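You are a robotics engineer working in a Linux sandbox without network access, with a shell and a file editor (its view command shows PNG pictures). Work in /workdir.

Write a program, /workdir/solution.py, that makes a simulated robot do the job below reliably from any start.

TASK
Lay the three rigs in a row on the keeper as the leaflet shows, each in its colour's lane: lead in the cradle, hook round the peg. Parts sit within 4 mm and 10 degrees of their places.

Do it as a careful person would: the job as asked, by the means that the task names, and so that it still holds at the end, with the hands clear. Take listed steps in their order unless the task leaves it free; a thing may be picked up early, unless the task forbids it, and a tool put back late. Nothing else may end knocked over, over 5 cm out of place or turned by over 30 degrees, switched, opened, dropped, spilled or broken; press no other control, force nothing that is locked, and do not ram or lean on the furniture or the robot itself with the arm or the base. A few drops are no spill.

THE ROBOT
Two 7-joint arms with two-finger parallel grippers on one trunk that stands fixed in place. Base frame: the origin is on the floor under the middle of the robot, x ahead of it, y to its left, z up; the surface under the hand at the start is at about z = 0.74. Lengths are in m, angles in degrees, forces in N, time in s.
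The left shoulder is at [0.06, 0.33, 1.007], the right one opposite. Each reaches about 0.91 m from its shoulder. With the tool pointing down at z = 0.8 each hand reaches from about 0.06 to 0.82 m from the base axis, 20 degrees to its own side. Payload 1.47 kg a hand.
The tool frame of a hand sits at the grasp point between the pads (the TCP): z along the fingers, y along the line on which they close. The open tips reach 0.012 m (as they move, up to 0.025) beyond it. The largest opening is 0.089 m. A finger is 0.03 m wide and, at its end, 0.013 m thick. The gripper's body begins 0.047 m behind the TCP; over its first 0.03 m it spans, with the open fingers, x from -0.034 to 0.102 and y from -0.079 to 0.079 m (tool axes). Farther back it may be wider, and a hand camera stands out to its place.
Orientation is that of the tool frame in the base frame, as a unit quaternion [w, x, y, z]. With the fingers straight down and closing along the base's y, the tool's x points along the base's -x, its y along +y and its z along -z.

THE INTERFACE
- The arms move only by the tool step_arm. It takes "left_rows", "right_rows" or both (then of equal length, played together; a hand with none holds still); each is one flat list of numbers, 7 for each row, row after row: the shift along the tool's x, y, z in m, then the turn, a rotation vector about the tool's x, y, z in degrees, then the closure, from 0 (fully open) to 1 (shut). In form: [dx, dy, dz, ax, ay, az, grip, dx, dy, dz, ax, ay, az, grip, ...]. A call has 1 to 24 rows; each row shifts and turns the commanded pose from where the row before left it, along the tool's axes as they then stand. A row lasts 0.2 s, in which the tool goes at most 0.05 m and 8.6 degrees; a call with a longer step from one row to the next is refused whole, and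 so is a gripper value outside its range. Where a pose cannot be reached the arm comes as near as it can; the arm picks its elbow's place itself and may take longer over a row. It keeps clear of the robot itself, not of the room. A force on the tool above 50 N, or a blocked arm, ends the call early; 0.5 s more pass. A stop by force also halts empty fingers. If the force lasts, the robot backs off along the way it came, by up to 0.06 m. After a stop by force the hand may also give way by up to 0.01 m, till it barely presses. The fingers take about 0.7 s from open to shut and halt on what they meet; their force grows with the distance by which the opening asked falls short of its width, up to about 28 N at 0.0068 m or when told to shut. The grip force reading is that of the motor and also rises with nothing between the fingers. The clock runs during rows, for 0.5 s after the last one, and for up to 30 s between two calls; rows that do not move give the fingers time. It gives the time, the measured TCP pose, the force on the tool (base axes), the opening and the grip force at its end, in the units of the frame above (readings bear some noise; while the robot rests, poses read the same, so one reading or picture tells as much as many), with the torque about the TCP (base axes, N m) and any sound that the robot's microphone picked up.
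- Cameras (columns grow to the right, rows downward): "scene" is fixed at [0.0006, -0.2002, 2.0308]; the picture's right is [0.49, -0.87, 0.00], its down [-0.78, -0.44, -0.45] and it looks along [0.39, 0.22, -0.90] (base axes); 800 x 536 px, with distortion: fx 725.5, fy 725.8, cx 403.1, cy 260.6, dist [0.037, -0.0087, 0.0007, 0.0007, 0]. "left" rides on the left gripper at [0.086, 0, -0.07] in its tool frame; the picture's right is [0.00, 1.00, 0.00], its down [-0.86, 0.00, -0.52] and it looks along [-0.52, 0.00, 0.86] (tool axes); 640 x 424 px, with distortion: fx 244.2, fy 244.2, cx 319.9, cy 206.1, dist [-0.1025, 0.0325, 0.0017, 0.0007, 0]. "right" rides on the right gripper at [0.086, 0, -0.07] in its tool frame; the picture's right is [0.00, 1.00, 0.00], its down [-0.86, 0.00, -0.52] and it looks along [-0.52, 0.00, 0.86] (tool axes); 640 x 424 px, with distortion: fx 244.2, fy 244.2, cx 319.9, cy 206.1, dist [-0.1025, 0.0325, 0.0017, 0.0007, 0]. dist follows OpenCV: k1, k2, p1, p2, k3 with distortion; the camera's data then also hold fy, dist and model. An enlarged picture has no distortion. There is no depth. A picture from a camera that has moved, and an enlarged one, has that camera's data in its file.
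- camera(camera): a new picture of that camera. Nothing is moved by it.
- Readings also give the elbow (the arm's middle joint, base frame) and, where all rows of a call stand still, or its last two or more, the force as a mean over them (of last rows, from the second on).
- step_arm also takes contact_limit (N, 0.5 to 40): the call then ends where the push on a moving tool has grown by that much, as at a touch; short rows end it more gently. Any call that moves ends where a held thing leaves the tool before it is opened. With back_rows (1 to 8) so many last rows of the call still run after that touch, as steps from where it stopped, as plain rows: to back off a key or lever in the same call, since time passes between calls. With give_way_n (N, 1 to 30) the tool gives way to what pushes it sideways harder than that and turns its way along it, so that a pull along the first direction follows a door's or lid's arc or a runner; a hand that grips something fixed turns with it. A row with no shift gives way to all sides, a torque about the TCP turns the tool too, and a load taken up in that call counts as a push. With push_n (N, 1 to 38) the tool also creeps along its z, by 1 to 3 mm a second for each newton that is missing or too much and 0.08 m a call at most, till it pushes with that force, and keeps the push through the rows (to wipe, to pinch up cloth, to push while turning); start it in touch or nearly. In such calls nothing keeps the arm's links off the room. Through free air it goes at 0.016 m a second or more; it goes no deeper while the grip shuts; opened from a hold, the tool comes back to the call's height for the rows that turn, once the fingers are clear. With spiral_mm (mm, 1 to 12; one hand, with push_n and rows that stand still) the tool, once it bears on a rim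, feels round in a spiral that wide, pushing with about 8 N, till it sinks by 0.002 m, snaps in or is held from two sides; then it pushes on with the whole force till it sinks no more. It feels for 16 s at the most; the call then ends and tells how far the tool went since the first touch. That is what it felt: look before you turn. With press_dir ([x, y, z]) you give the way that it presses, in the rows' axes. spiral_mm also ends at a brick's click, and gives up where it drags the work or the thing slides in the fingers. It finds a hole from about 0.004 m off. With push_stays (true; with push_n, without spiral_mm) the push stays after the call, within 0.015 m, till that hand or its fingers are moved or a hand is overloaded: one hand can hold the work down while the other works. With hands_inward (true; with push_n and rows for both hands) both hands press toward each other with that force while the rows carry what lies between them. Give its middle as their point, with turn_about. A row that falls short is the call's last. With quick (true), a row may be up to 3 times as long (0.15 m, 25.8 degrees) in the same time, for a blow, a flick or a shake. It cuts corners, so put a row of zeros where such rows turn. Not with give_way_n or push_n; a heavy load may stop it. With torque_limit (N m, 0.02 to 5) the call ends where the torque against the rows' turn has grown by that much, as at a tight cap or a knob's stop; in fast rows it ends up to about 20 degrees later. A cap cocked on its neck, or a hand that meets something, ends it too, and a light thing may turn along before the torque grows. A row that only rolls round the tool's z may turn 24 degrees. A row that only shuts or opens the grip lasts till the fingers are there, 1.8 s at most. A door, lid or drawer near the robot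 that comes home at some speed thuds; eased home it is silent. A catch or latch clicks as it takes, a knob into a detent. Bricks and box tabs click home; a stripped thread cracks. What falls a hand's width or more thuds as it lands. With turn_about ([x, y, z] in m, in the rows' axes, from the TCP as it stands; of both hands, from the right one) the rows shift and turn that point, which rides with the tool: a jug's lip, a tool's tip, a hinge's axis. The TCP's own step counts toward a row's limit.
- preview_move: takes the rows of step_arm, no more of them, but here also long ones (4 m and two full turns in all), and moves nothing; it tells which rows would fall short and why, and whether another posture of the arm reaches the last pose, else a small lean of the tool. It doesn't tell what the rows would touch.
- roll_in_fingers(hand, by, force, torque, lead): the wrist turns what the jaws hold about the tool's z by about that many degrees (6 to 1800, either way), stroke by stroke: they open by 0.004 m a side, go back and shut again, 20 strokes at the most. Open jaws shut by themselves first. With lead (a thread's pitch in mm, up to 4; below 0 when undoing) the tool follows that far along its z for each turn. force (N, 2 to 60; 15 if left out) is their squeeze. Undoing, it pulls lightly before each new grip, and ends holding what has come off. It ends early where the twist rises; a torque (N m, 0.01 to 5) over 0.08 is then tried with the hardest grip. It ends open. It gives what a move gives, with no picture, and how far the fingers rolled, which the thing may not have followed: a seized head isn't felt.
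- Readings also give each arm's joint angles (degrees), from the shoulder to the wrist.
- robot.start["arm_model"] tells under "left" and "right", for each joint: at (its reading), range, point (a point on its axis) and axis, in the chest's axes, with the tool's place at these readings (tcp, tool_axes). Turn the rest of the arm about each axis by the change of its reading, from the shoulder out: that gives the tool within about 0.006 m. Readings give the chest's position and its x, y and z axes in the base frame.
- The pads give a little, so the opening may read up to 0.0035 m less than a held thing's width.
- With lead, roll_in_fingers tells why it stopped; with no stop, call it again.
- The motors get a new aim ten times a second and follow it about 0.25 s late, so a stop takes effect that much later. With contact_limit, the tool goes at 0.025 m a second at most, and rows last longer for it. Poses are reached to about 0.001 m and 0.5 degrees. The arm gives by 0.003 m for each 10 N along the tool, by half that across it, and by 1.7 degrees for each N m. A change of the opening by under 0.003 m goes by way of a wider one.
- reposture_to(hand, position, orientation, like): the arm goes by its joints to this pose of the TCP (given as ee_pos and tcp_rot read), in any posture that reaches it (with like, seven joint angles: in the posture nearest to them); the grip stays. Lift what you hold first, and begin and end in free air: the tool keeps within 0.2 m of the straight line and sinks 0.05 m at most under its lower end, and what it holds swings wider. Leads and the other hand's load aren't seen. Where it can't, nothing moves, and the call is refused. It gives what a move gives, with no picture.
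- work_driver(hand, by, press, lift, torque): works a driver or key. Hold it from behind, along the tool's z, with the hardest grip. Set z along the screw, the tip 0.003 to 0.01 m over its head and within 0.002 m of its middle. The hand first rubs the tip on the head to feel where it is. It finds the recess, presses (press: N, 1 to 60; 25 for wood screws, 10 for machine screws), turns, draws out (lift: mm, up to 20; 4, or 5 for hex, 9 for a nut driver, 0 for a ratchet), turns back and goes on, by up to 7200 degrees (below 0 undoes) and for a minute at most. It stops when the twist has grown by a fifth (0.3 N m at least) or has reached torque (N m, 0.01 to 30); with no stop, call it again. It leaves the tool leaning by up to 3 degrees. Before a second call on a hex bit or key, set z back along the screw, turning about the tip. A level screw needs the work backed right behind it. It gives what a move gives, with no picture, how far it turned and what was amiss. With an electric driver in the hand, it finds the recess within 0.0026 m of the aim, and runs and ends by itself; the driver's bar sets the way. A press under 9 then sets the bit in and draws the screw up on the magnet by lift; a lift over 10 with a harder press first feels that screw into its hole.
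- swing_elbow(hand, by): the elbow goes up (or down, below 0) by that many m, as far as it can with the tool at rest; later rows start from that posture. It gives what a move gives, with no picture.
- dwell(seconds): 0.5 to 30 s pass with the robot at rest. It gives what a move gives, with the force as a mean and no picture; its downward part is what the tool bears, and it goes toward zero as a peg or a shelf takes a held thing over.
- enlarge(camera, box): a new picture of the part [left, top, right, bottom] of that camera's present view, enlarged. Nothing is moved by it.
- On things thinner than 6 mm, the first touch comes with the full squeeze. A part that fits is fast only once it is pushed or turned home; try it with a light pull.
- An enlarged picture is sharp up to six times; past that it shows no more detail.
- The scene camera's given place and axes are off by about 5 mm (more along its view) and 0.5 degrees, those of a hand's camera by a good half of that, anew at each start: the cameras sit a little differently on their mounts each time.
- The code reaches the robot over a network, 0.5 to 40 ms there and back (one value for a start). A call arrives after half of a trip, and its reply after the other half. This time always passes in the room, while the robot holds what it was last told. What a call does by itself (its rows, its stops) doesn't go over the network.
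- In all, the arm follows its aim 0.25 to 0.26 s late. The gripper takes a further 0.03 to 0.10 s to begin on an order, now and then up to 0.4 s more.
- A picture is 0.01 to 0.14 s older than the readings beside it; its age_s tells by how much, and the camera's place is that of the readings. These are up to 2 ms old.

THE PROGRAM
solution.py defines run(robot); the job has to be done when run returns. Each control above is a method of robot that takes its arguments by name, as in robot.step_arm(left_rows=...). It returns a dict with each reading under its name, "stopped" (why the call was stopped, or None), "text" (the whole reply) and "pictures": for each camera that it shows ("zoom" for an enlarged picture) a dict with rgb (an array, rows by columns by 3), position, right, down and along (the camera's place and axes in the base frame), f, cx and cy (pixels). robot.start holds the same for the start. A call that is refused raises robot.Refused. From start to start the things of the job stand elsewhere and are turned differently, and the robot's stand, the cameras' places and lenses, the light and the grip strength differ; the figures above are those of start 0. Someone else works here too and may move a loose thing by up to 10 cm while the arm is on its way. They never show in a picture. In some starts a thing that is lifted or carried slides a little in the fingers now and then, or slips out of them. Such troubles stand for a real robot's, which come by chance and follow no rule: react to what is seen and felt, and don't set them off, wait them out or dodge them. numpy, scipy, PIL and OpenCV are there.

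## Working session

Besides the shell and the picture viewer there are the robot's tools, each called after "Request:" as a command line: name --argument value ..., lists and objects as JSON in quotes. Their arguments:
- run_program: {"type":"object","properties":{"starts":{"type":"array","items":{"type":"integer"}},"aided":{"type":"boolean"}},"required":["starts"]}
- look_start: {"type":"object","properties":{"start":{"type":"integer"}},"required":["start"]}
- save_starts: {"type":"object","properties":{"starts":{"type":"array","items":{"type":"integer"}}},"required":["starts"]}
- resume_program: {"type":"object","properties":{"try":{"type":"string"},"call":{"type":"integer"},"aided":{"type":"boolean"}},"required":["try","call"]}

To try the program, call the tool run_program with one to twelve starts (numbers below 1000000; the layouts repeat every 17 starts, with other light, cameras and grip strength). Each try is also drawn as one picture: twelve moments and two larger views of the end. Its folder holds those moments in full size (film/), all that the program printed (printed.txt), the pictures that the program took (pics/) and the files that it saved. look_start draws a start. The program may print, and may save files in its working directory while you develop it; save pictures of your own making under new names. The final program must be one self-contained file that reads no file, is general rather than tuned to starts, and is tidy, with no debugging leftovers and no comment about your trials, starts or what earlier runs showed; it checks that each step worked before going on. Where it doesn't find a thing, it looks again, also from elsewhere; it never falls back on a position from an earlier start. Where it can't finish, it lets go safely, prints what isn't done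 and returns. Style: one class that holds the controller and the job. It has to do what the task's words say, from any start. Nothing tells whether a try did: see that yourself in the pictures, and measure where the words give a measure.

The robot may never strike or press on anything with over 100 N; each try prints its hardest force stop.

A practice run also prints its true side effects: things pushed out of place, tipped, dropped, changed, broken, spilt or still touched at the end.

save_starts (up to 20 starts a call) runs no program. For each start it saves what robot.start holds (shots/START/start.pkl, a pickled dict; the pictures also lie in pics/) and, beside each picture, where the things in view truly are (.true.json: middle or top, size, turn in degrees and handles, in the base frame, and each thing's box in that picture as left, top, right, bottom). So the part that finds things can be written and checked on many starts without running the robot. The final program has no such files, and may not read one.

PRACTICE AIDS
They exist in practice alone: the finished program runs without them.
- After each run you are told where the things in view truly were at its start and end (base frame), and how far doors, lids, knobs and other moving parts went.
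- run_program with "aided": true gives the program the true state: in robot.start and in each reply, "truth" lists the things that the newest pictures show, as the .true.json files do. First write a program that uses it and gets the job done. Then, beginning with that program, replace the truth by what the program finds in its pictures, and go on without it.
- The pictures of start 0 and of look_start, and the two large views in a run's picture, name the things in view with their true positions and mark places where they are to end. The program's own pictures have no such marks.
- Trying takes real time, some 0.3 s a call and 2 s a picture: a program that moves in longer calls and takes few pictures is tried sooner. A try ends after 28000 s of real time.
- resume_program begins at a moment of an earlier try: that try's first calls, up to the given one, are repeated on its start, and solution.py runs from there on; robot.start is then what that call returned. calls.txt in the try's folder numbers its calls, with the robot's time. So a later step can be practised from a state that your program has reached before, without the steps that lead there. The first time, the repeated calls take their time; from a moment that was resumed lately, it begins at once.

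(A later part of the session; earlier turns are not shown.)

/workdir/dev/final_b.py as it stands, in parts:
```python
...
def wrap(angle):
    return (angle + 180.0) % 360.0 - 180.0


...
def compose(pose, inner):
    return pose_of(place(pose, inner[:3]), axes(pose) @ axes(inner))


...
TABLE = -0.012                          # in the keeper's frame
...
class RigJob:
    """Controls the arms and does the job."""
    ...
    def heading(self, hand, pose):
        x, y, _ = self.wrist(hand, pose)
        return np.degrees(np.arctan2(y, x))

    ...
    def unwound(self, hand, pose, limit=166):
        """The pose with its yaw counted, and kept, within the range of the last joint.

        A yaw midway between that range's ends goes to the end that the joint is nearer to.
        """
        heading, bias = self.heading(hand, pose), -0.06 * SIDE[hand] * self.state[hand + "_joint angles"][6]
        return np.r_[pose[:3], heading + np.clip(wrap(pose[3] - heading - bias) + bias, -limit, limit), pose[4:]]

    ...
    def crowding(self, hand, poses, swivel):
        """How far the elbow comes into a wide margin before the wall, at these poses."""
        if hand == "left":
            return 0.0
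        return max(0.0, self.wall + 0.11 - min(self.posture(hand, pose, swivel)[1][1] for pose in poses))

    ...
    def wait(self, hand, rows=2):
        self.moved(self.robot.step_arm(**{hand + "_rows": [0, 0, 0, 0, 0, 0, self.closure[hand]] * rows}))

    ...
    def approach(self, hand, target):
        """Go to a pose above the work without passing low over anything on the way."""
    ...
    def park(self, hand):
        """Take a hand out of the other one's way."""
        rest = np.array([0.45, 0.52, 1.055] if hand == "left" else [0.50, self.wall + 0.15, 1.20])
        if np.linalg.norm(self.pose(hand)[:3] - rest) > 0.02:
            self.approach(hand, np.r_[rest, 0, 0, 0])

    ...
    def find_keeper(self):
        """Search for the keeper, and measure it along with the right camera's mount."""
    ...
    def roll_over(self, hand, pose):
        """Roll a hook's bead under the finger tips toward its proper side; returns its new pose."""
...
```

View /tmp/a.png

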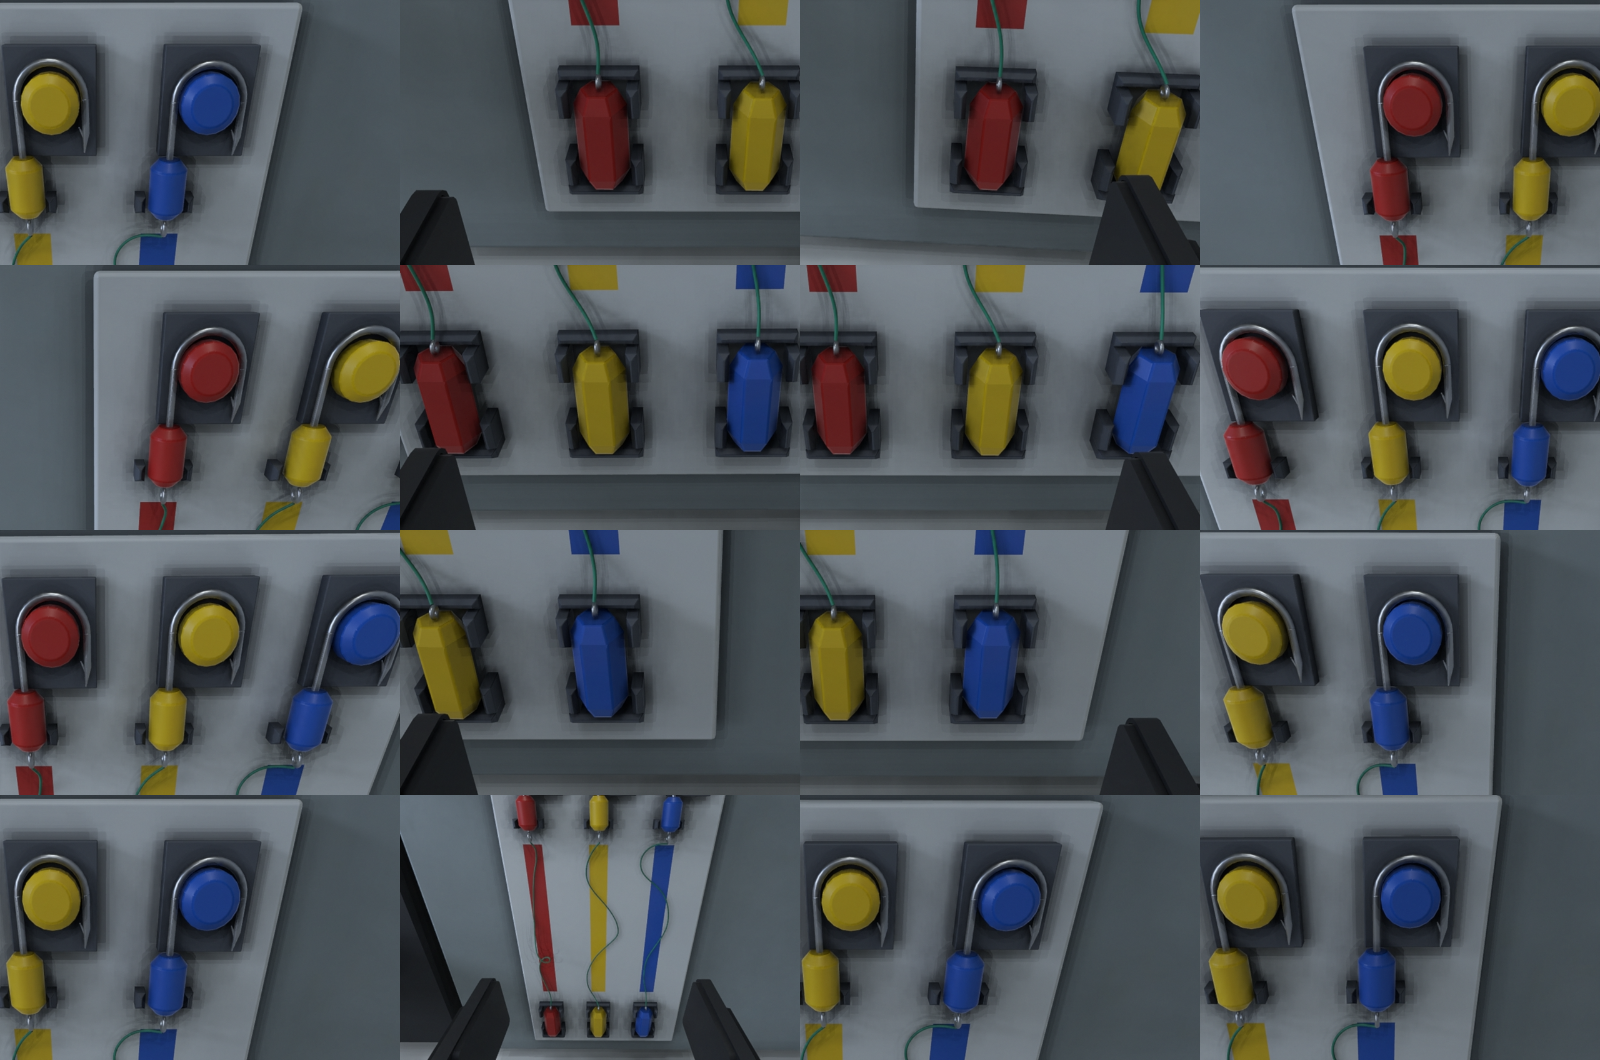

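```bash
cd /workdir; ls -d runs/0{3[4-9],4}*/log.txt | sed 's/_start.*//' | sort | uniq -c; python3 - <<'E'
import glob,re,numpy as np
rows=[]
for f in sorted(glob.glob('/workdir/runs/03[4-9]*/log.txt')+glob.glob('/workdir/runs/04[0-1]*/log.txt')):
    L=open(f).read().split('\n')
    for i,l in enumerate(L):
        m=re.search(r' cr ([0-9.]+)',l)
        if m and float(m.group(1))>0.068:
            ctx=[x.split()[1] for x in L[max(0,i-8):i] if len(x.split())>1 and x.split()[1] not in('follow','fit','->','reposture')]
            rows.append((float(m.group(1)),f.split('/')[-2],re.sub(r' off .* w ',' w ',l.strip()),ctx[-2:]))
rows.sort(reverse=True)
print(len(rows))
for r in rows[:60]: print(r[1],r[2][:130],r[3])
E
cat dev/p11_roll.py | head -50
```

```text
     12 runs/034
     12 runs/035
     12 runs/038
     12 runs/039
     12 runs/040
     12 runs/041
      8 runs/045
59
039_start2 1013.7    follow right None [0.4847 -0.2691 0.7967 85.2 -2.9 -30.2] w 0.021 J3 -89.1 cr 0.141 ['shift', 'put_down']
034_start108 562.8    follow right None [0.3529 -0.2457 0.9702 89.9 -25.8 0.2] w 0.0889 J3 -13.1 cr 0.088 ['follow_keeper', 'keeper']
034_start108 546.8    follow right None [0.3551 -0.2756 0.9666 90.0 -25.6 0.2] w 0.0889 J3 -17.1 cr 0.088 ['rub', 'check']
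039_start8 771.0  follow right None [0.5938 -0.1621 0.7980 -176.9 0.3 -0.2] w 0.0 J3 51.0 cr 0.087 ['examine', 'STATE']
039_start8 769.4  follow right the arm was blocked (f [0.5942 -0.1604 0.7538 -176.8 0.4 -0.3] w 0.0 J3 47.4 cr 0.087 ['examine', 'STATE']
034_start108 514.1     follow right None [0.3527 -0.2462 0.9674 90.2 -25.7 -0.2] w 0.089 J3 -12.6 cr 0.086 ['follow_keeper', 'keeper']
034_start108 560.2    follow right None [0.3531 -0.2767 0.9694 89.6 -26.0 0.3] w 0.0889 J3 -16.7 cr 0.085 ['follow_keeper', 'keeper']
034_start108 511.6     follow right None [0.3534 -0.2773 0.9684 90.2 -25.9 -0.1] w 0.089 J3 -16.2 cr 0.083 ['follow_keeper', 'keeper']
034_start108 500.7     follow right None [0.3542 -0.2447 0.9688 90.3 -25.8 -0.1] w 0.089 J3 -11.6 cr 0.083 ['follow_keeper', 'keeper']
034_start108 498.1     follow right None [0.3523 -0.2778 0.9696 90.2 -25.9 -0.1] w 0.089 J3 -15.4 cr 0.080 ['in_hand', 'check']
034_start106 1390.6   follow right None [0.2689 -0.2044 0.8836 89.6 -0.2 0.0] w 0.0884 J3 14.0 cr 0.080 ['check', 'check']
039_start8 765.8  follow right the force on the tool  [0.6275 -0.1611 0.7529 -177.6 0.2 0.0] w 0.0 J3 45.6 cr 0.079 ['examine', 'STATE']
039_start8 763.3  follow right None [0.6261 -0.1616 0.7686 -177.5 -0.2 -0.0] w 0.0 J3 46.9 cr 0.079 ['examine', 'STATE']
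034_start108 527.6   follow right None [0.3540 -0.2460 0.9674 90.3 -25.7 -0.2] w 0.089 J3 -10.7 cr 0.079 ['keeper', 'nudge']
040_start346 379.1    follow right None [0.4449 -0.3152 0.9236 90.0 0.0 0.0] w 0.0137 J3 -17.8 cr 0.077 ['layout', 'land']
034_start108 550.0    follow right the arm was blocked (f [0.3562 -0.2666 0.9689 89.9 -25.9 -0.2] w 0.0889 J3 -13.0 cr 0.077 ['follow_keeper', 'keeper']
034_start108 219.9   reposture right None [0.2828 -0.1348 0.9920 90.0 -7.5 1.1] w 0.0885 J3 12.8 cr 0.077 ['check', 'survey']
034_start108 138.5   follow right None [0.2989 -0.3671 0.8000 89.7 -0.2 0.0] w 0.0186 J3 -18.4 cr 0.077 ['in_hand', 'RING']
035_start125 634.1     follow right None [0.5026 -0.3397 0.7642 99.7 -0.8 -0.1] w 0.0 J3 15.8 cr 0.076 ['shift', 'put_down']
035_start123 317.2    follow right None [0.4439 -0.3152 0.9260 90.2 0.2 0.0] w 0.0134 J3 -16.3 cr 0.076 ['layout', 'land']
034_start108 792.5   follow right None [0.2705 -0.2054 0.8849 89.8 0.2 -0.0] w 0.0888 J3 14.1 cr 0.076 ['check', 'check']
034_start108 575.4   follow right None [0.3525 -0.2448 0.9671 89.7 -25.8 0.7] w 0.0889 J3 -9.7 cr 0.076 ['keeper', 'nudge']
034_start108 572.8    follow right None [0.3537 -0.2796 0.9670 89.7 -25.9 0.7] w 0.0889 J3 -14.7 cr 0.076 ['follow_keeper', 'keeper']
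034_start108 524.9     follow right None [0.3541 -0.2774 0.9670 90.3 -25.9 -0.1] w 0.089 J3 -14.3 cr 0.076 ['follow_keeper', 'keeper']
034_start105 955.5   reposture right None [0.4156 -0.2521 0.9374 89.8 -2.9 -0.3] w 0.0885 J3 -9.7 cr 0.076 ['check', 'survey']
034_start107 205.7   reposture right None [0.2802 -0.1855 0.9919 90.1 -7.3 -0.3] w 0.0887 J3 -0.7 cr 0.075 ['check', 'survey']
034_start106 548.9    follow right None [0.4426 -0.3140 0.9259 90.0 -0.2 -0.2] w 0.0132 J3 -14.0 cr 0.075 ['layout', 'land']
034_start106 490.4   reposture right None [0.2809 -0.1317 0.9914 89.8 -7.4 2.0] w 0.0886 J3 13.8 cr 0.075 ['check', 'survey']
034_start108 305.9    follow right None [0.5116 -0.3972 0.8074 149.7 -0.1 0.0] w 0.0883 J3 12.2 cr 0.074 ['examine', 'examine']
034_start106 580.9    follow right None [0.5094 -0.3943 0.8077 149.7 0.1 -0.0] w 0.0884 J3 11.2 cr 0.074 ['examine', 'examine']
034_start106 479.6    follow right None [0.2672 -0.2052 0.8835 89.7 -0.2 -0.2] w 0.0886 J3 15.9 cr 0.074 ['check', 'check']
034_start106 419.1   follow right None [0.2967 -0.3696 0.8003 90.0 0.1 -0.1] w 0.0185 J3 -17.1 cr 0.074 ['in_hand', 'RING']
040_start394 1046.3    follow right None [0.5082 -0.3998 0.7685 90.0 0.0 -0.2] w 0.0001 J3 2.9 cr 0.073 ['nudge', 'rub']
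040_start394 1044.2    follow right the force on the tool  [0.5070 -0.3997 0.7691 90.0 -0.1 0.1] w 0.0001 J3 2.9 cr 0.073 ['nudge', 'rub']
035_start140 304.7    follow right None [0.4444 -0.3142 0.9255 90.0 0.2 -0.1] w 0.0137 J3 -14.6 cr 0.073 ['layout', 'land']
035_start125 692.5     follow right the force on the tool  [0.5031 -0.3406 0.7490 100.1 -12.4 0.2] w 0.0163 J3 3.2 cr 0.073 ['shift', 'put_down']
034_start101 245.5   reposture right None [0.2820 -0.1873 0.9912 90.1 -7.3 0.2] w 0.0886 J3 -0.9 cr 0.073 ['check', 'survey']
040_start394 1105.0    follow right None [0.5081 -0.3976 0.7680 89.7 -0.0 -0.2] w 0.0001 J3 2.2 cr 0.072 ['nudge', 'rub']
040_start394 1102.8    follow right the force on the tool  [0.5076 -0.3975 0.7683 89.6 0.0 0.0] w 0.0001 J3 2.2 cr 0.072 ['nudge', 'rub']
035_start125 693.6     follow right None [0.5036 -0.3404 0.7498 100.0 -12.0 0.0] w 0.0163 J3 3.1 cr 0.072 ['shift', 'put_down']
034_start102 300.1   reposture right None [0.4259 -0.2506 0.9374 89.6 -3.4 0.2] w 0.089 J3 -9.7 cr 0.072 ['check', 'survey']
034_start100 1044.2    follow right None [0.6211 -0.1745 0.7425 -175.2 0.2 6.8] w 0.0228 J3 46.2 cr 0.072 ['examine', 'pick']
035_start125 689.8     follow right None [0.5048 -0.3408 0.7683 100.1 -12.6 0.2] w 0.0163 J3 2.8 cr 0.071 ['shift', 'put_down']
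034_start100 1043.2    follow right None [0.6206 -0.1757 0.7452 -175.2 -0.2 7.2] w 0.0228 J3 46.3 cr 0.071 ['examine', 'pick']
040_start394 1100.2    follow right None [0.5073 -0.3972 0.7863 90.2 0.0 0.0] w 0.0001 J3 2.3 cr 0.070 ['nudge', 'rub']
040_start394 1041.8    follow right None [0.5067 -0.3994 0.7856 90.5 0.3 0.0] w 0.0001 J3 2.9 cr 0.070 ['nudge', 'rub']
040_start346 412.5    follow right None [0.5107 -0.3971 0.8074 149.7 -0.1 0.0] w 0.0887 J3 6.5 cr 0.070 ['examine', 'examine']
035_start140 337.8    follow right None [0.5102 -0.3970 0.8077 150.1 0.0 0.0] w 0.089 J3 7.3 cr 0.070 ['examine', 'examine']
035_start125 697.0     follow right None [0.5057 -0.3496 0.7946 100.0 -11.8 0.2] w 0.0243 J3 2.1 cr 0.070 ['shift', 'put_down']
034_start109 202.2   reposture right None [0.4237 -0.2538 0.9356 90.1 -3.7 -0.0] w 0.0885 J3 -9.1 cr 0.070 ['check', 'survey']
034_start100 1040.9    follow right None [0.6214 -0.1703 0.7618 -175.1 -0.2 6.7] w 0.0228 J3 47.7 cr 0.070 ['examine', 'pick']
040_start394 1165.6    follow right None [0.5078 -0.3993 0.7682 90.2 0.4 -0.2] w 0.0 J3 -0.1 cr 0.069 ['nudge', 'rub']
040_start394 1163.5    follow right the force on the tool  [0.5067 -0.3995 0.7685 90.0 0.4 -0.1] w 0.0 J3 -0.1 cr 0.069 ['nudge', 'rub']
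035_start123 350.2    follow right None [0.5095 -0.3944 0.8065 149.9 0.1 0.2] w 0.0887 J3 6.0 cr 0.069 ['examine', 'examine']
034_start110 1060.1   follow right None [0.4276 -0.3623 0.8833 90.0 -0.1 -0.1] w 0.0883 J3 -14.3 cr 0.069 ['check', 'check']
034_start108 426.5   follow right None [0.3531 -0.3672 0.8000 89.7 -0.2 -0.3] w 0.0183 J3 -15.0 cr 0.069 ['in_hand', 'RING']
034_start106 708.6    reposture right None [0.4351 -0.2373 0.9906 83.6 -7.6 0.0] w 0.0889 J3 -5.0 cr 0.069 ['seat_lead', 'examine']
034_start105 510.1   reposture right None [0.3814 -0.1349 0.9919 90.0 -7.1 -0.3] w 0.0888 J3 0.2 cr 0.069 ['check', 'survey']
034_start105 509.0   reposture right None [0.3752 -0.2505 0.9388 89.9 -3.5 -0.2] w 0.0888 J3 -0.5 cr 0.069 ['check', 'survey']

VARIANTS=[(-0.002,3.5),(-0.0055,3.5),(-0.002,2.0)]
def TEST(job):
    job.park("left"); job.find_keeper()
    colour="red"
    job.stage_of=lambda c,k: compose(job.keeper, STAGE[k])
    for i in range(8):
        if len(job.at[colour])<2: job.survey(colour)
        if job.fetch(colour,"hook") and np.linalg.norm(job.at[colour]["hook"][:3]-job.stage_of(colour,"hook")[:3])<0.03: break
    job.use("right")
    for i in range(42):
        if job.state["clock"]>1050: break
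        if "hook" not in job.at[colour]: job.survey(colour)
        if "hook" not in job.at[colour]: break
        pose=job.examine("right",colour,"hook")
        if pose is None: _p("RES none"); continue
        _p("STATE %.0f %.0f"%(pose[5]%360,pose[3]%360))
        spot=job.stage_of(colour,"hook")
        if np.linalg.norm(pose[:2]-spot[:2])>0.04 or abs(wrap(pose[3]-spot[3]))>50:
            held,_=job.pick("right",colour,"hook",pose,0.004)
            if held is not None: job.shift("right",colour,"hook",held,spot)
            _p("RESET"); continue
        off,push=VARIANTS[i%3]
        r=pose[5]%360
        turn=min((RESTING_ROLL-r)%360,125) if 120<r<325 else -125
        stroke=-2*RADIUS["hook"]*np.radians(turn+10*np.sign(turn))*axes(np.r_[pose[:4],0,0])[:,1]
        yaw=min(pose[3]+90,pose[3]-90,key=lambda yaw: abs(wrap(yaw-job.heading("right",pose)))+180*(not job.camera_is_clear(np.r_[pose[:3],yaw,0,0])))
        p=np.r_[place(pose,[off,0,0]),pose[3:]]; hand="right"; self=job
        start=self.leaned(hand,np.r_[p[:3]-stroke/4+[0,0,RADIUS["hook"]],yaw,0,0])[0]
        self.closure[hand]=1.0; self.turn_to(hand,yaw); s1=s2=None
        if self.glide(hand,start+0.016*UP,speed=0.06) and self.lower(hand,start-0.004*UP)<0.010:
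            shares=np.linspace(0,1,8+int(np.linalg.norm(stroke)/0.005))
            self.follow(hand,self.pose(hand)+np.outer(shares,np.r_[stroke,0,0,0]),push_n=push,contact_limit=15)
            s1=self.state["stopped"]
        else: s1="NOTOUCH"
        self.rise(hand,0.045,speed=0.08); s2=self.state["stopped"]
        self.closure[hand]=0.0
        _p("ROLL",i%3,"%.0f"%r,"%.0f"%turn,"|",s1,"|",s2)
        job.at[colour]["hook"]=np.r_[pose[:3]+stroke/2,pose[3],0,pose[5]+turn]
```

```bash
cd /workdir; cat > dev/p14_elbow.py <<'E'


# ================= development only =================
import sys as _sys
_moved = RigJob.moved
_on = [False]
def _moved2(self, reply):
    r = _moved(self, reply)
    if _on[0]:
        f, stack = _sys._getframe(1), []
        while f is not None and len(stack) < 4:
            stack.append(f.f_code.co_name); f = f.f_back
        q = reply["right_joint angles"]; p = self.pose("right")
        print(f"{reply['clock']:.1f}", np.round(p, 3)[:4].tolist(), "rel %.0f" % wrap(p[3] - self.heading("right", p)), "J3", q[2], "J7", q[6], "cr %.3f" % self.crowding("right", [p], q[2]),
              "/".join(stack[1:4]), (reply["stopped"] or "").split(": ")[-1][:60])
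    return r
RigJob.moved = _moved2
def run(robot):
    job = RigJob(robot); job.park("left"); job.find_keeper(); _on[0] = True
    print("range", job.model["right"]["range"], "wall", job.wall, "leaflet", job.leaflet)
    for est in (150, 85):
        print("--- estimate", est)
        pose = compose(job.keeper, np.array([0.156, 0.095, TABLE + 0.007, 90, 0, 166]))
        stance = np.r_[pose[:3], est, 0, 0]
        job.closure["right"] = 0.0
        for aside in (0.045, 0):
            job.approach("right", compose(stance, np.array([-0.025, aside, 0.06, 0, 0, 0]))); job.wait("right")
        job.roll_over("right", pose)
        job.approach("right", compose(pose, np.array([-0.025, 0.045, 0.06, 0, 0, -166])))
    job.park("right")
E
cat dev/final_b.py dev/p14_elbow.py > solution.py; python3 -m py_compile solution.py && echo ok
```

```text
ok
```

Request:
run_program --starts '[241,219]' --aided true

```text
start 241: the program ran to its end; ended at 83 s after 52 calls; force stops 1, the hardest at 50 N; side effects: none; picture: runs/046_start241/film.png
truly, at the start (base frame, m): red beaded hook middle [0.622, 0.248, 0.753], turned -145.0 degrees; red lead weight middle [0.668, 0.096, 0.748], turned -60.0 degrees; yellow beaded hook middle [0.328, 0.077, 0.745], turned -132.0 degrees; yellow lead weight middle [0.467, 0.038, 0.757], turned 24.0 degrees; blue beaded hook middle [0.392, 0.073, 0.754], turned -169.0 degrees; blue lead weight middle [0.407, 0.037, 0.758], turned 93.0 degrees; rig keeper middle [0.46, -0.28, 0.753], turned -90.0 degrees; blue rig braid middle [0.421, 0.071, 0.751]; rig parts board middle [0.506, 0.083, 0.747], turned -95.0 degrees; red rig braid middle [0.628, 0.176, 0.75]; yellow rig braid middle [0.375, 0.064, 0.748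]
truly, at the end (base frame, m): red beaded hook middle [0.622, 0.248, 0.753], turned -145.0 degrees; red lead weight middle [0.668, 0.096, 0.748], turned -60.0 degrees; yellow beaded hook middle [0.328, 0.077, 0.745], turned -132.0 degrees; yellow lead weight middle [0.467, 0.038, 0.757], turned 24.0 degrees; blue beaded hook middle [0.392, 0.073, 0.754], turned -169.0 degrees; blue lead weight middle [0.407, 0.037, 0.758], turned 93.0 degrees
un_code 
37.1 [0.63, -0.195, 0.806, 150.344] rel 137 J3 -12.7 J7 -142.3 cr 0.000 glide/approach/run 
38.0 [0.63, -0.195, 0.806, 150.344] rel 137 J3 -12.7 J7 -142.4 cr 0.000 run/<module>/_run_code 
39.9 [0.601, -0.19, 0.769, 179.886] rel 165 J3 -7.8 J7 -168.9 cr 0.000 glide/rub/roll_over 
42.0 [0.601, -0.189, 0.75, 179.771] rel 165 J3 -7.2 J7 -168.9 cr 0.000 glide/lower/rub 
45.3 [0.633, -0.19, 0.739, 179.771] rel 166 J3 -6.5 J7 -169.6 cr 0.000 rub/roll_over/run 
46.9 [0.634, -0.19, 0.782, 179.771] rel 166 J3 -6.4 J7 -169.0 cr 0.000 glide/rise/rub 
48.5 [0.634, -0.191, 0.885, 179.771] rel 166 J3 -5.8 J7 -167.9 cr 0.000 glide/approach/run 
51.1 [0.667, -0.21, 0.884, 89.919] rel 79 J3 0.3 J7 -78.4 cr 0.008 travel/approach/run 
53.0 [0.67, -0.207, 0.726, 89.676] rel 78 J3 1.2 J7 -77.9 cr 0.001 glide/approach/run 
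--- estimate 85
54.5 [0.667, -0.209, 0.779, 90.0] rel 79 J3 2.0 J7 -78.1 cr 0.007 glide/rise/approach 
56.1 [0.56, -0.205, 0.807, 84.895] rel 71 J3 2.1 J7 -70.0 cr 0.014 glide/approach/run 
57.0 [0.561, -0.205, 0.807, 84.894] rel 71 J3 2.1 J7 -69.9 cr 0.014 run/<module>/_run_code 
58.4 [0.607, -0.211, 0.808, 84.894] rel 73 J3 1.8 J7 -71.7 cr 0.012 glide/approach/run 
59.3 [0.607, -0.211, 0.808, 84.894] rel 73 J3 1.8 J7 -71.7 cr 0.012 run/<module>/_run_code 
61.8 [0.607, -0.211, 0.808, 178.395] rel 166 J3 4.9 J7 -164.3 cr 0.018 travel/turn_to/rub 
63.6 [0.601, -0.19, 0.77, 179.656] rel 165 J3 3.6 J7 -163.6 cr 0.005 glide/rub/roll_over 
65.9 [0.601, -0.188, 0.75, -179.771] rel 166 J3 3.8 J7 -163.5 cr 0.003 glide/lower/rub 
66.6 [0.601, -0.19, 0.75, 179.656] rel 165 J3 3.7 J7 -163.3 cr 0.004 glide/lower/rub 
70.0 [0.633, -0.19, 0.74, 179.656] rel 166 J3 3.8 J7 -163.9 cr 0.003 rub/roll_over/run 
71.5 [0.633, -0.19, 0.783, 179.656] rel 166 J3 4.6 J7 -163.9 cr 0.007 glide/rise/rub 
73.1 [0.633, -0.19, 0.886, 179.771] rel 166 J3 6.0 J7 -164.2 cr 0.013 glide/approach/run 
75.6 [0.667, -0.21, 0.884, 89.838] rel 79 J3 0.4 J7 -78.6 cr 0.009 travel/approach/run 
77.5 [0.669, -0.211, 0.727, 90.0] rel 79 J3 1.0 J7 -78.2 cr 0.002 glide/approach/run the force on the tool passed its limit at 50 N (the readings
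79.4 [0.67, -0.21, 0.884, 90.001] rel 79 J3 2.0 J7 -78.0 cr 0.011 glide/approach/park 
80.8 [0.613, -0.254, 0.989, 60.002] rel 52 J3 -11.1 J7 -54.4 cr 0.018 <genexpr>/travel/approach 
82.1 [0.557, -0.298, 1.095, 29.907] rel 26 J3 -8.9 J7 -27.0 cr 0.041 <genexpr>/travel/approach 
83.3 [0.5, -0.342, 1.2, -0.0] rel 2 J3 -11.5 J7 -1.8 cr 0.049 travel/approach/park

start 219: the program ran to its end; ended at 83 s after 53 calls; force stops 2, the hardest at 50 N; side effects: none; picture: runs/046_start219/film.png
truly, at the start (base frame, m): red beaded hook middle [0.676, 0.145, 0.745], turned -180.0 degrees; red lead weight middle [0.65, 0.019, 0.757], turned -20.0 degrees; yellow beaded hook middle [0.31, 0.218, 0.745], turned 73.0 degrees; yellow lead weight middle [0.345, 0.064, 0.749], turned -163.0 degrees; blue beaded hook middle [0.426, 0.276, 0.75], turned -58.0 degrees; blue lead weight middle [0.342, 0.144, 0.748], turned 92.0 degrees; blue rig braid middle [0.416, 0.162, 0.75]; yellow rig braid middle [0.347, 0.149, 0.741]; rig keeper middle [0.46, -0.28, 0.753], turned -90.0 degrees; rig parts board middle [0.505, 0.115, 0.747], turned -85.0 degrees; red rig braid middle [0.601, 0.088, 0.75]; rig leaflet middle [0.798, -0.19, 0.873], turned -91.0 degrees
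truly, at the end (base frame, m): red beaded hook middle [0.676, 0.145, 0.745], turned -180.0 degrees; red lead weight middle [0.65, 0.019, 0.757], turned -20.0 degrees; yellow beaded hook middle [0.31, 0.218, 0.745], turned 73.0 degrees; yellow lead weight middle [0.345, 0.064, 0.749], turned -163.0 degrees; blue beaded hook middle [0.426, 0.276, 0.75], turned -58.0 degrees; blue lead weight middle [0.342, 0.144, 0.748], turned 92.0 degrees
lide/approach/run 
38.0 [0.63, -0.197, 0.807, 149.982] rel 137 J3 -13.7 J7 -142.6 cr 0.000 run/<module>/_run_code 
40.0 [0.602, -0.188, 0.768, -179.885] rel 165 J3 -6.7 J7 -168.6 cr 0.000 glide/rub/roll_over 
42.1 [0.601, -0.189, 0.749, -179.427] rel 166 J3 -7.4 J7 -169.8 cr 0.000 glide/lower/rub 
45.5 [0.632, -0.188, 0.739, -179.427] rel 167 J3 -6.6 J7 -170.4 cr 0.000 rub/roll_over/run 
47.0 [0.633, -0.189, 0.783, -179.885] rel 166 J3 -6.6 J7 -169.3 cr 0.000 glide/rise/rub 
48.7 [0.632, -0.19, 0.885, 179.656] rel 166 J3 -6.1 J7 -167.8 cr 0.000 glide/approach/run 
51.3 [0.668, -0.208, 0.885, 90.081] rel 79 J3 -0.9 J7 -79.0 cr 0.007 travel/approach/run 
53.2 [0.668, -0.208, 0.727, 90.405] rel 79 J3 0.1 J7 -78.9 cr 0.000 glide/approach/run the force on the tool passed its limit at 50 N (the readings
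--- estimate 85
54.6 [0.669, -0.208, 0.806, 90.486] rel 79 J3 0.6 J7 -78.7 cr 0.006 glide/rise/approach 
56.1 [0.561, -0.203, 0.806, 84.894] rel 71 J3 0.9 J7 -70.7 cr 0.013 glide/approach/run 
57.0 [0.562, -0.204, 0.806, 84.894] rel 71 J3 0.9 J7 -70.8 cr 0.013 run/<module>/_run_code 
58.4 [0.606, -0.209, 0.806, 84.894] rel 72 J3 0.5 J7 -71.9 cr 0.010 glide/approach/run 
59.3 [0.606, -0.209, 0.806, 84.894] rel 72 J3 0.5 J7 -71.9 cr 0.010 run/<module>/_run_code 
61.8 [0.606, -0.209, 0.806, 178.51] rel 166 J3 3.8 J7 -164.6 cr 0.017 travel/turn_to/rub 
63.5 [0.6, -0.189, 0.768, -179.885] rel 166 J3 4.6 J7 -163.4 cr 0.008 glide/rub/roll_over 
65.7 [0.601, -0.189, 0.751, -179.427] rel 166 J3 4.7 J7 -163.6 cr 0.007 glide/lower/rub 
66.4 [0.6, -0.189, 0.749, -179.772] rel 166 J3 3.0 J7 -164.1 cr 0.003 glide/lower/rub 
69.8 [0.633, -0.188, 0.74, -179.771] rel 166 J3 3.2 J7 -164.6 cr 0.002 rub/roll_over/run 
71.3 [0.632, -0.188, 0.784, -179.772] rel 166 J3 3.9 J7 -164.6 cr 0.006 glide/rise/rub 
72.9 [0.633, -0.187, 0.884, 179.77] rel 166 J3 5.2 J7 -164.2 cr 0.013 glide/approach/run 
75.4 [0.667, -0.209, 0.884, 90.324] rel 79 J3 0.7 J7 -78.6 cr 0.010 travel/approach/run 
77.6 [0.672, -0.207, 0.727, 90.486] rel 79 J3 1.9 J7 -78.3 cr 0.004 glide/approach/run the force on the tool passed its limit at 50 N (the readings
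79.4 [0.671, -0.21, 0.882, 90.486] rel 79 J3 3.0 J7 -78.5 cr 0.014 glide/approach/park 
80.8 [0.614, -0.253, 0.988, 60.512] rel 53 J3 -12.8 J7 -55.4 cr 0.018 <genexpr>/travel/approach 
82.1 [0.557, -0.297, 1.094, 30.379] rel 27 J3 -10.2 J7 -27.5 cr 0.041 <genexpr>/travel/approach 
83.3 [0.5, -0.34, 1.2, 0.0] rel 1 J3 -12.7 J7 -1.5 cr 0.050 travel/approach/park
```

```bash
cd /workdir; cp dev/final_b.py solution.py; head -3 runs/046_start241/printed.txt | cut -c1-400; grep -n -B12 -A8 "^ *1040.9 .*follow" runs/034_start100/log.txt | cut -c1-190; echo; grep -n -B14 -A6 "^ *1013.7 .*follow" runs/039_start2/log.txt | cut -c1-190; echo; python3 - <<'E'
import glob,re
for f in sorted(glob.glob('/workdir/runs/03[4-9]*/log.txt')+glob.glob('/workdir/runs/04[0-1]*/log.txt')):
    last=-99
    for l in open(f):
        m=re.search(r' right .* J3 (-?[0-9.]+)',l)
        if m and abs(float(m.group(1)))>38:
            t=float(l.split()[0])
            if t-last>25: print(f.split('/')[-2],re.sub(r' off .* w ',' w ',l.strip())[:150])
            last=t
E
```

```text
range [[-175.0, 175.0], [-116.0, 118.0], [-175.0, 175.0], [-3.0, 181.0], [-175.0, 175.0], [-95.0, 178.0], [-175.0, 175.0]] wall -0.491235858798027 leaflet 0.7147186195850372
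--- estimate 150
33.3 [0.608, -0.236, 0.884, 149.872] rel 140 J3 -16.6 J7 -144.6 cr 0.000 travel/approach/run 
384-1003.9    put_down right blue lead [-0.0004 0.0000 0.0044 0.0 0.0 -0.0] [0.6026 -0.3665 0.7479 159.7 0.0 0.0]
385-1007.8     follow right the force on the tool  [0.6022 -0.3654 0.7444 160.1 -0.1 0.0] off [-0.  1. 13.] F [-0.8, -0.5, 0.8] w 0.0185 J3 -9.4 cr 0.039
386-1012.0     -> None
387-1012.0    -> None
388-1012.0   -> True
389-1012.0  fetch blue hook
390-1012.0   examine right blue hook
391-1020.7    fit [105, 106] blue hook [0.6337 -0.2042 0.7294 76.5 -29.7 163.1] minf w0.45 TRUE [ 0.6203 -0.1739  0.745 ] -169 t166
392-1020.7    fit [105, 106] blue hook [0.6209 -0.1738 0.7478 191.1 -0.1 164.3] m0.16 w1.00 TRUE [ 0.6203 -0.1739  0.745 ] -169 t166
393-1020.7    -> [0.6209 -0.1738 0.7478 191.1 -0.1 164.3]
394-1020.7   pick right blue hook [0.6209 -0.1738 0.7478 191.1 -0.1 164.3] 0.005
395-1036.8    follow right None [0.6262 -0.1913 0.7780 71.5 0.1 4.6] off [-0.4 -0.6  0.1] F [0.1, -0.1, 0.1] w 0.0228 J3 33.0 cr 0.064
396:1040.9    follow right None [0.6214 -0.1703 0.7618 -175.1 -0.2 6.7] off [ 0.8  1.7 -0.9] F [-0.4, 0.5, 0.0] w 0.0228 J3 47.7 cr 0.070
397-1043.2    follow right None [0.6206 -0.1757 0.7452 -175.2 -0.2 7.2] off [-0.5 -1.4  2.4] F [-0.3, 0.4, 0.3] w 0.0228 J3 46.3 cr 0.071
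398-1044.2    follow right None [0.6211 -0.1745 0.7425 -175.2 0.2 6.8] off [ 0.1 -0.2 -0.4] F [0.6, -0.2, -0.3] w 0.0228 J3 46.2 cr 0.072
399-1046.0    -> [-0.0001 0.0000 0.0052 0.0 0.5 157.5] None
400-1046.0   layout keep blue hook [-0.0001 0.0000 0.0052 0.0 0.5 157.5] [0.6032 -0.3661 0.7495 160.1 -0.2 -75.0] way 85 [ 0.61  -0.406  0.74 ] [0.6094 -0.1695 0.7469 84.7 0.0 0.0]
401-1046.0   hoist right blue hook [-0.0001 0.0000 0.0052 0.0 0.5 157.5] 89.7392862762271 [ 0.6099 -0.4064  0.7399]
402-1060.2    follow right None [0.6274 -0.3162 0.8694 -52.7 0.1 -0.1] off [-0.6  0.  -1.1] F [0.3, -0.3, -0.8] w 0.0136 J3 -60.8 cr 0.000
403-1064.3    follow right None [0.5838 -0.3677 0.9133 -169.9 0.3 0.0] off [ 0.6 -0.1 -0.8] F [0.1, 0.5, 0.4] w 0.0136 J3 -87.3 cr 0.000
404-1077.2    -> True

317- 990.8   fit [88, 89] red hook [0.4858 -0.2325 0.7460 72.0 -4.2 -135.2] m0.18 w0.67 TRUE [ 0.4869 -0.2327  0.753 ] 70 t135
318- 990.8   fit [88, 89] red hook [0.4858 -0.2325 0.7462 71.8 -5.1 146.4] m0.21 w0.51 TRUE [ 0.4869 -0.2327  0.753 ] 70 t135
319- 990.8   -> [0.4858 -0.2322 0.7462 70.3 6.2 -103.0]
320- 990.8  STATE 257 70
321- 990.8  pick right red hook [0.4858 -0.2322 0.7462 70.3 6.2 -103.0] 0.004
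322- 995.9   follow right the force on the tool  [0.4870 -0.2341 0.7468 70.4 3.2 7.2] off [ 1.7 -1.8  4.6] F [-0.2, 0.0, -0.2] w 0.0228 J3 -0.5 cr 0.000
323- 995.9   feel right
324- 998.5    -> [-0.3682  0.9298  0.    ]
325-1001.1   -> [0.0016 0.0000 -0.0007 0.0 3.0 -110.2] [-0.3682  0.9298  0.    ]
326-1001.1  shift right red hook [0.0016 0.0000 -0.0007 0.0 3.0 -110.2] [0.5078 -0.2671 0.7470 85.3 0.0 0.0]
327-1004.1   put_down right red hook [0.0016 0.0000 -0.0007 0.0 3.0 -110.2] [0.5078 -0.2671 0.7470 85.3 0.0 0.0]
328-1006.6    follow right None [0.5064 -0.2673 0.7748 85.3 -3.3 -29.9] off [-0.9  1.4  1. ] F [0.2, -0.1, 0.9] w 0.0136 J3 -68.4 cr 0.000
329-1009.1    follow right the force on the tool  [0.5073 -0.2690 0.7563 85.2 -2.9 -30.2] off [ 0.  -0.2 14.6] F [0.4, 0.7, -1.1] w 0.0136 J3 -65.7 cr 0.000
330-1010.2    follow right None [0.5077 -0.2686 0.7578 85.2 -2.9 -30.2] off [0.4 0.4 0.5] F [0.8, 0.2, 0.5] w 0.0136 J3 -65.8 cr 0.000
331:1013.7    follow right None [0.4847 -0.2691 0.7967 85.2 -2.9 -30.2] off [-0.3 -0.4  0. ] F [0.3, -0.8, -0.2] w 0.021 J3 -89.1 cr 0.141
332-1013.7    -> None
333-1013.7   -> None
334-1013.7  RESET
335-1013.7  examine right red hook
336-1016.0   reposture right None [0.4842 -0.2690 0.7972 85.0 -2.6 -30.0] off [-0.5  0.1  0.5] F [-0.7, 0.2, -0.3] w 0.021 J3 -53.5 cr 0.000
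337-1024.0   follow right None [0.4836 -0.2670 0.8847 85.1 -3.2 -30.1] off [-1.1  2.1  0.7] F [0.7, -1.0, 0.4] w 0.0885 J3 -115.6 cr 0.000

034_start100 1040.9    follow right None [0.6214 -0.1703 0.7618 -175.1 -0.2 6.7] w 0.0228 J3 47.7 cr 0.070
034_start107 184.8    follow right the force on the tool  [0.2984 -0.2245 0.7611 89.9 6.1 -4.1] w 0.0139 J3 40.0 cr 0.000
034_start108 198.9    follow right the force on the tool  [0.2988 -0.1751 0.7697 88.6 8.9 -6.0] w 0.013 J3 47.8 cr 0.000
035_start114 540.4   follow right None [0.4606 -0.1776 1.0987 90.0 -15.1 -0.2] w 0.0891 J3 43.0 cr 0.000
035_start115 6.3  reposture right None [0.4965 -0.2843 1.0362 -44.9 -7.5 -0.0] w 0.0888 J3 59.5 cr 0.000
035_start117 699.8      follow right the force on the tool  [0.3250 0.1771 0.7617 -168.4 0.5 -29.9] w 0.0138 J3 39.4 cr 0.000
035_start123 24.4   follow right None [0.3535 -0.2620 0.8992 -90.3 -25.9 -0.0] w 0.0888 J3 55.3 cr 0.000
035_start123 212.2   follow right None [0.2972 -0.1779 0.7887 90.0 -0.2 -0.2] w 0.0141 J3 53.8 cr 0.000
035_start125 24.5   follow right None [0.3526 -0.2602 0.8985 -90.1 -26.0 -0.1] w 0.0888 J3 55.7 cr 0.000
035_start125 228.0    follow right the force on the tool  [0.3003 -0.1765 0.7691 90.2 7.1 -7.9] w 0.0135 J3 43.8 cr 0.000
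035_start140 23.9   follow right None [0.3540 -0.2636 0.8993 -90.1 -26.1 -0.3] w 0.0888 J3 55.3 cr 0.000
035_start140 224.4    follow right the force on the tool  [0.2991 -0.1790 0.7635 89.8 8.5 -7.2] w 0.0138 J3 46.1 cr 0.000
038_start203 454.4    follow right the force on the tool  [0.2980 -0.2264 0.7660 89.8 7.3 -7.6] w 0.0141 J3 41.7 cr 0.000
038_start300 70.4     follow right the force on the tool  [0.5605 0.0773 0.7490 -167.0 6.1 -29.8] w 0.0133 J3 45.9 cr 0.000
038_start304 679.3    follow right None [0.2878 0.0320 0.8063 78.0 -0.3 -0.2] w 0.0883 J3 50.9 cr 0.000
039_start11 65.3     follow right the force on the tool  [0.5698 0.0842 0.7494 -166.9 6.0 -30.0] w 0.0139 J3 45.2 cr 0.000
039_start11 980.8  follow right the force on the tool  [0.5275 -0.2115 0.7530 -179.8 0.1 0.0] w 0.0 J3 38.3 cr 0.029
039_start2 1006.6    follow right None [0.5064 -0.2673 0.7748 85.3 -3.3 -29.9] w 0.0136 J3 -68.4 cr 0.000
039_start4 24.3   follow right None [0.3530 -0.2592 0.8989 -90.1 -25.7 0.1] w 0.0885 J3 55.6 cr 0.000
039_start6 25.1   follow right None [0.3511 -0.2633 0.8984 -90.0 -25.6 -0.2] w 0.0886 J3 54.5 cr 0.000
039_start8 763.3  follow right None [0.6261 -0.1616 0.7686 -177.5 -0.2 -0.0] w 0.0 J3 46.9 cr 0.079
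039_start9 589.2  follow right None [0.6546 -0.2189 0.7675 176.2 -0.0 -0.1] w 0.0004 J3 55.7 cr 0.066
040_start346 10.9   follow right None [0.3553 -0.2481 0.8603 89.7 -3.1 0.0] w 0.0889 J3 39.1 cr 0.000
040_start346 290.4   follow right None [0.2981 -0.1754 0.7903 89.6 0.3 0.2] w 0.014 J3 54.1 cr 0.000
040_start351 234.3    follow right None [0.3065 -0.0081 0.8177 93.1 -0.2 -0.0] w 0.0887 J3 86.5 cr 0.000
040_start353 6.3  reposture right None [0.4845 -0.2722 1.0259 -44.0 -7.5 0.1] w 0.0886 J3 51.6 cr 0.000
041_start299 163.0    follow right the force on the tool  [0.5314 -0.2498 0.7598 79.9 1.2 -28.2] w 0.014 J3 -47.0 cr 0.000
041_start300 62.3     follow right the force on the tool  [0.5730 0.0859 0.7494 -166.3 6.3 -30.1] w 0.0137 J3 45.6 cr 0.000
041_start301 179.3    follow right the force on the tool  [0.3498 -0.1745 0.7646 89.9 6.4 -4.6] w 0.0141 J3 51.9 cr 0.000
041_start301 237.5   follow right the force on the tool  [0.3471 -0.1755 0.7648 89.4 0.0 0.0] w 0.0002 J3 40.8 cr 0.006
041_start301 544.6   follow right the force on the tool  [0.3512 -0.1741 0.7648 89.8 0.0 0.2] w 0.0 J3 40.6 cr 0.007
041_start305 200.9    follow right the force on the tool  [0.2986 -0.2227 0.7624 89.8 2.8 -4.6] w 0.0134 J3 38.2 cr 0.000
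```

```bash
cd /workdir; cat > dev/p14_elbow.py <<'E'


# ================= development only =================
_moved = RigJob.moved
_rec = []
def _moved2(self, reply):
    r = _moved(self, reply)
    q = reply["right_joint angles"]
    _rec.append((q[2], q[6], self.crowding("right", [self.pose("right")], q[2]), (reply["stopped"] or "").split(": ")[-1][:50]))
    return r
RigJob.moved = _moved2
_rub = RigJob.rub
LIMIT = [166]
def _rub2(self, hand, kind, pose, stroke, yaw):
    return _rub(self, hand, kind, pose, stroke, self.unwound(hand, np.r_[pose[:3], yaw, 0, 0], LIMIT[0])[3])
RigJob.rub = _rub2
def run(robot):
    job = RigJob(robot); job.park("left"); job.find_keeper()
    out = open("log.txt", "w")
    rng = np.random.default_rng(int(abs(job.keeper[0] * 1e6)))
    for i in range(16):
        x, y, heading = rng.uniform(0.15, 0.175), rng.uniform(0.06, 0.13), rng.uniform(65, 115)
        est = rng.choice([heading, heading, 150])
        for LIMIT[0] in (166, 145):
            level = compose(job.keeper, np.array([x, y, TABLE + 0.007, heading, 0, 0]))
            job.closure["right"] = 0.0
            job.approach("right", compose(job.keeper, np.array([0.055, -0.1, 0.09, 90, 0, 0])))
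            del _rec[:]
            for aside in (0.045, 0):
                job.approach("right", compose(np.r_[level[:3], est, 0, 0], np.array([-0.025, aside, 0.06, 0, 0, 0])))
            job.roll_over("right", level + [0, 0, 0, 0, 0, 166])
            job.approach("right", compose(level, np.array([-0.025, 0.045, 0.06, 0, 0, 0])))
            a = np.array([r[:3] for r in _rec])
            print(LIMIT[0], "%.3f %.3f %.0f %.0f" % (x, y, heading, est), "J3 %.0f..%.0f J7 %.0f cr %.3f" % (a[:, 0].min(), a[:, 0].max(), a[:, 1].min(), a[:, 2].max()),
                  [r[3] for r in _rec if r[3] and "changed by" not in r[3]], file=out, flush=True)
    job.park("right")
E
cat dev/final_b.py dev/p14_elbow.py > solution.py; python3 -m py_compile solution.py && echo ok
```

```text
ok
```

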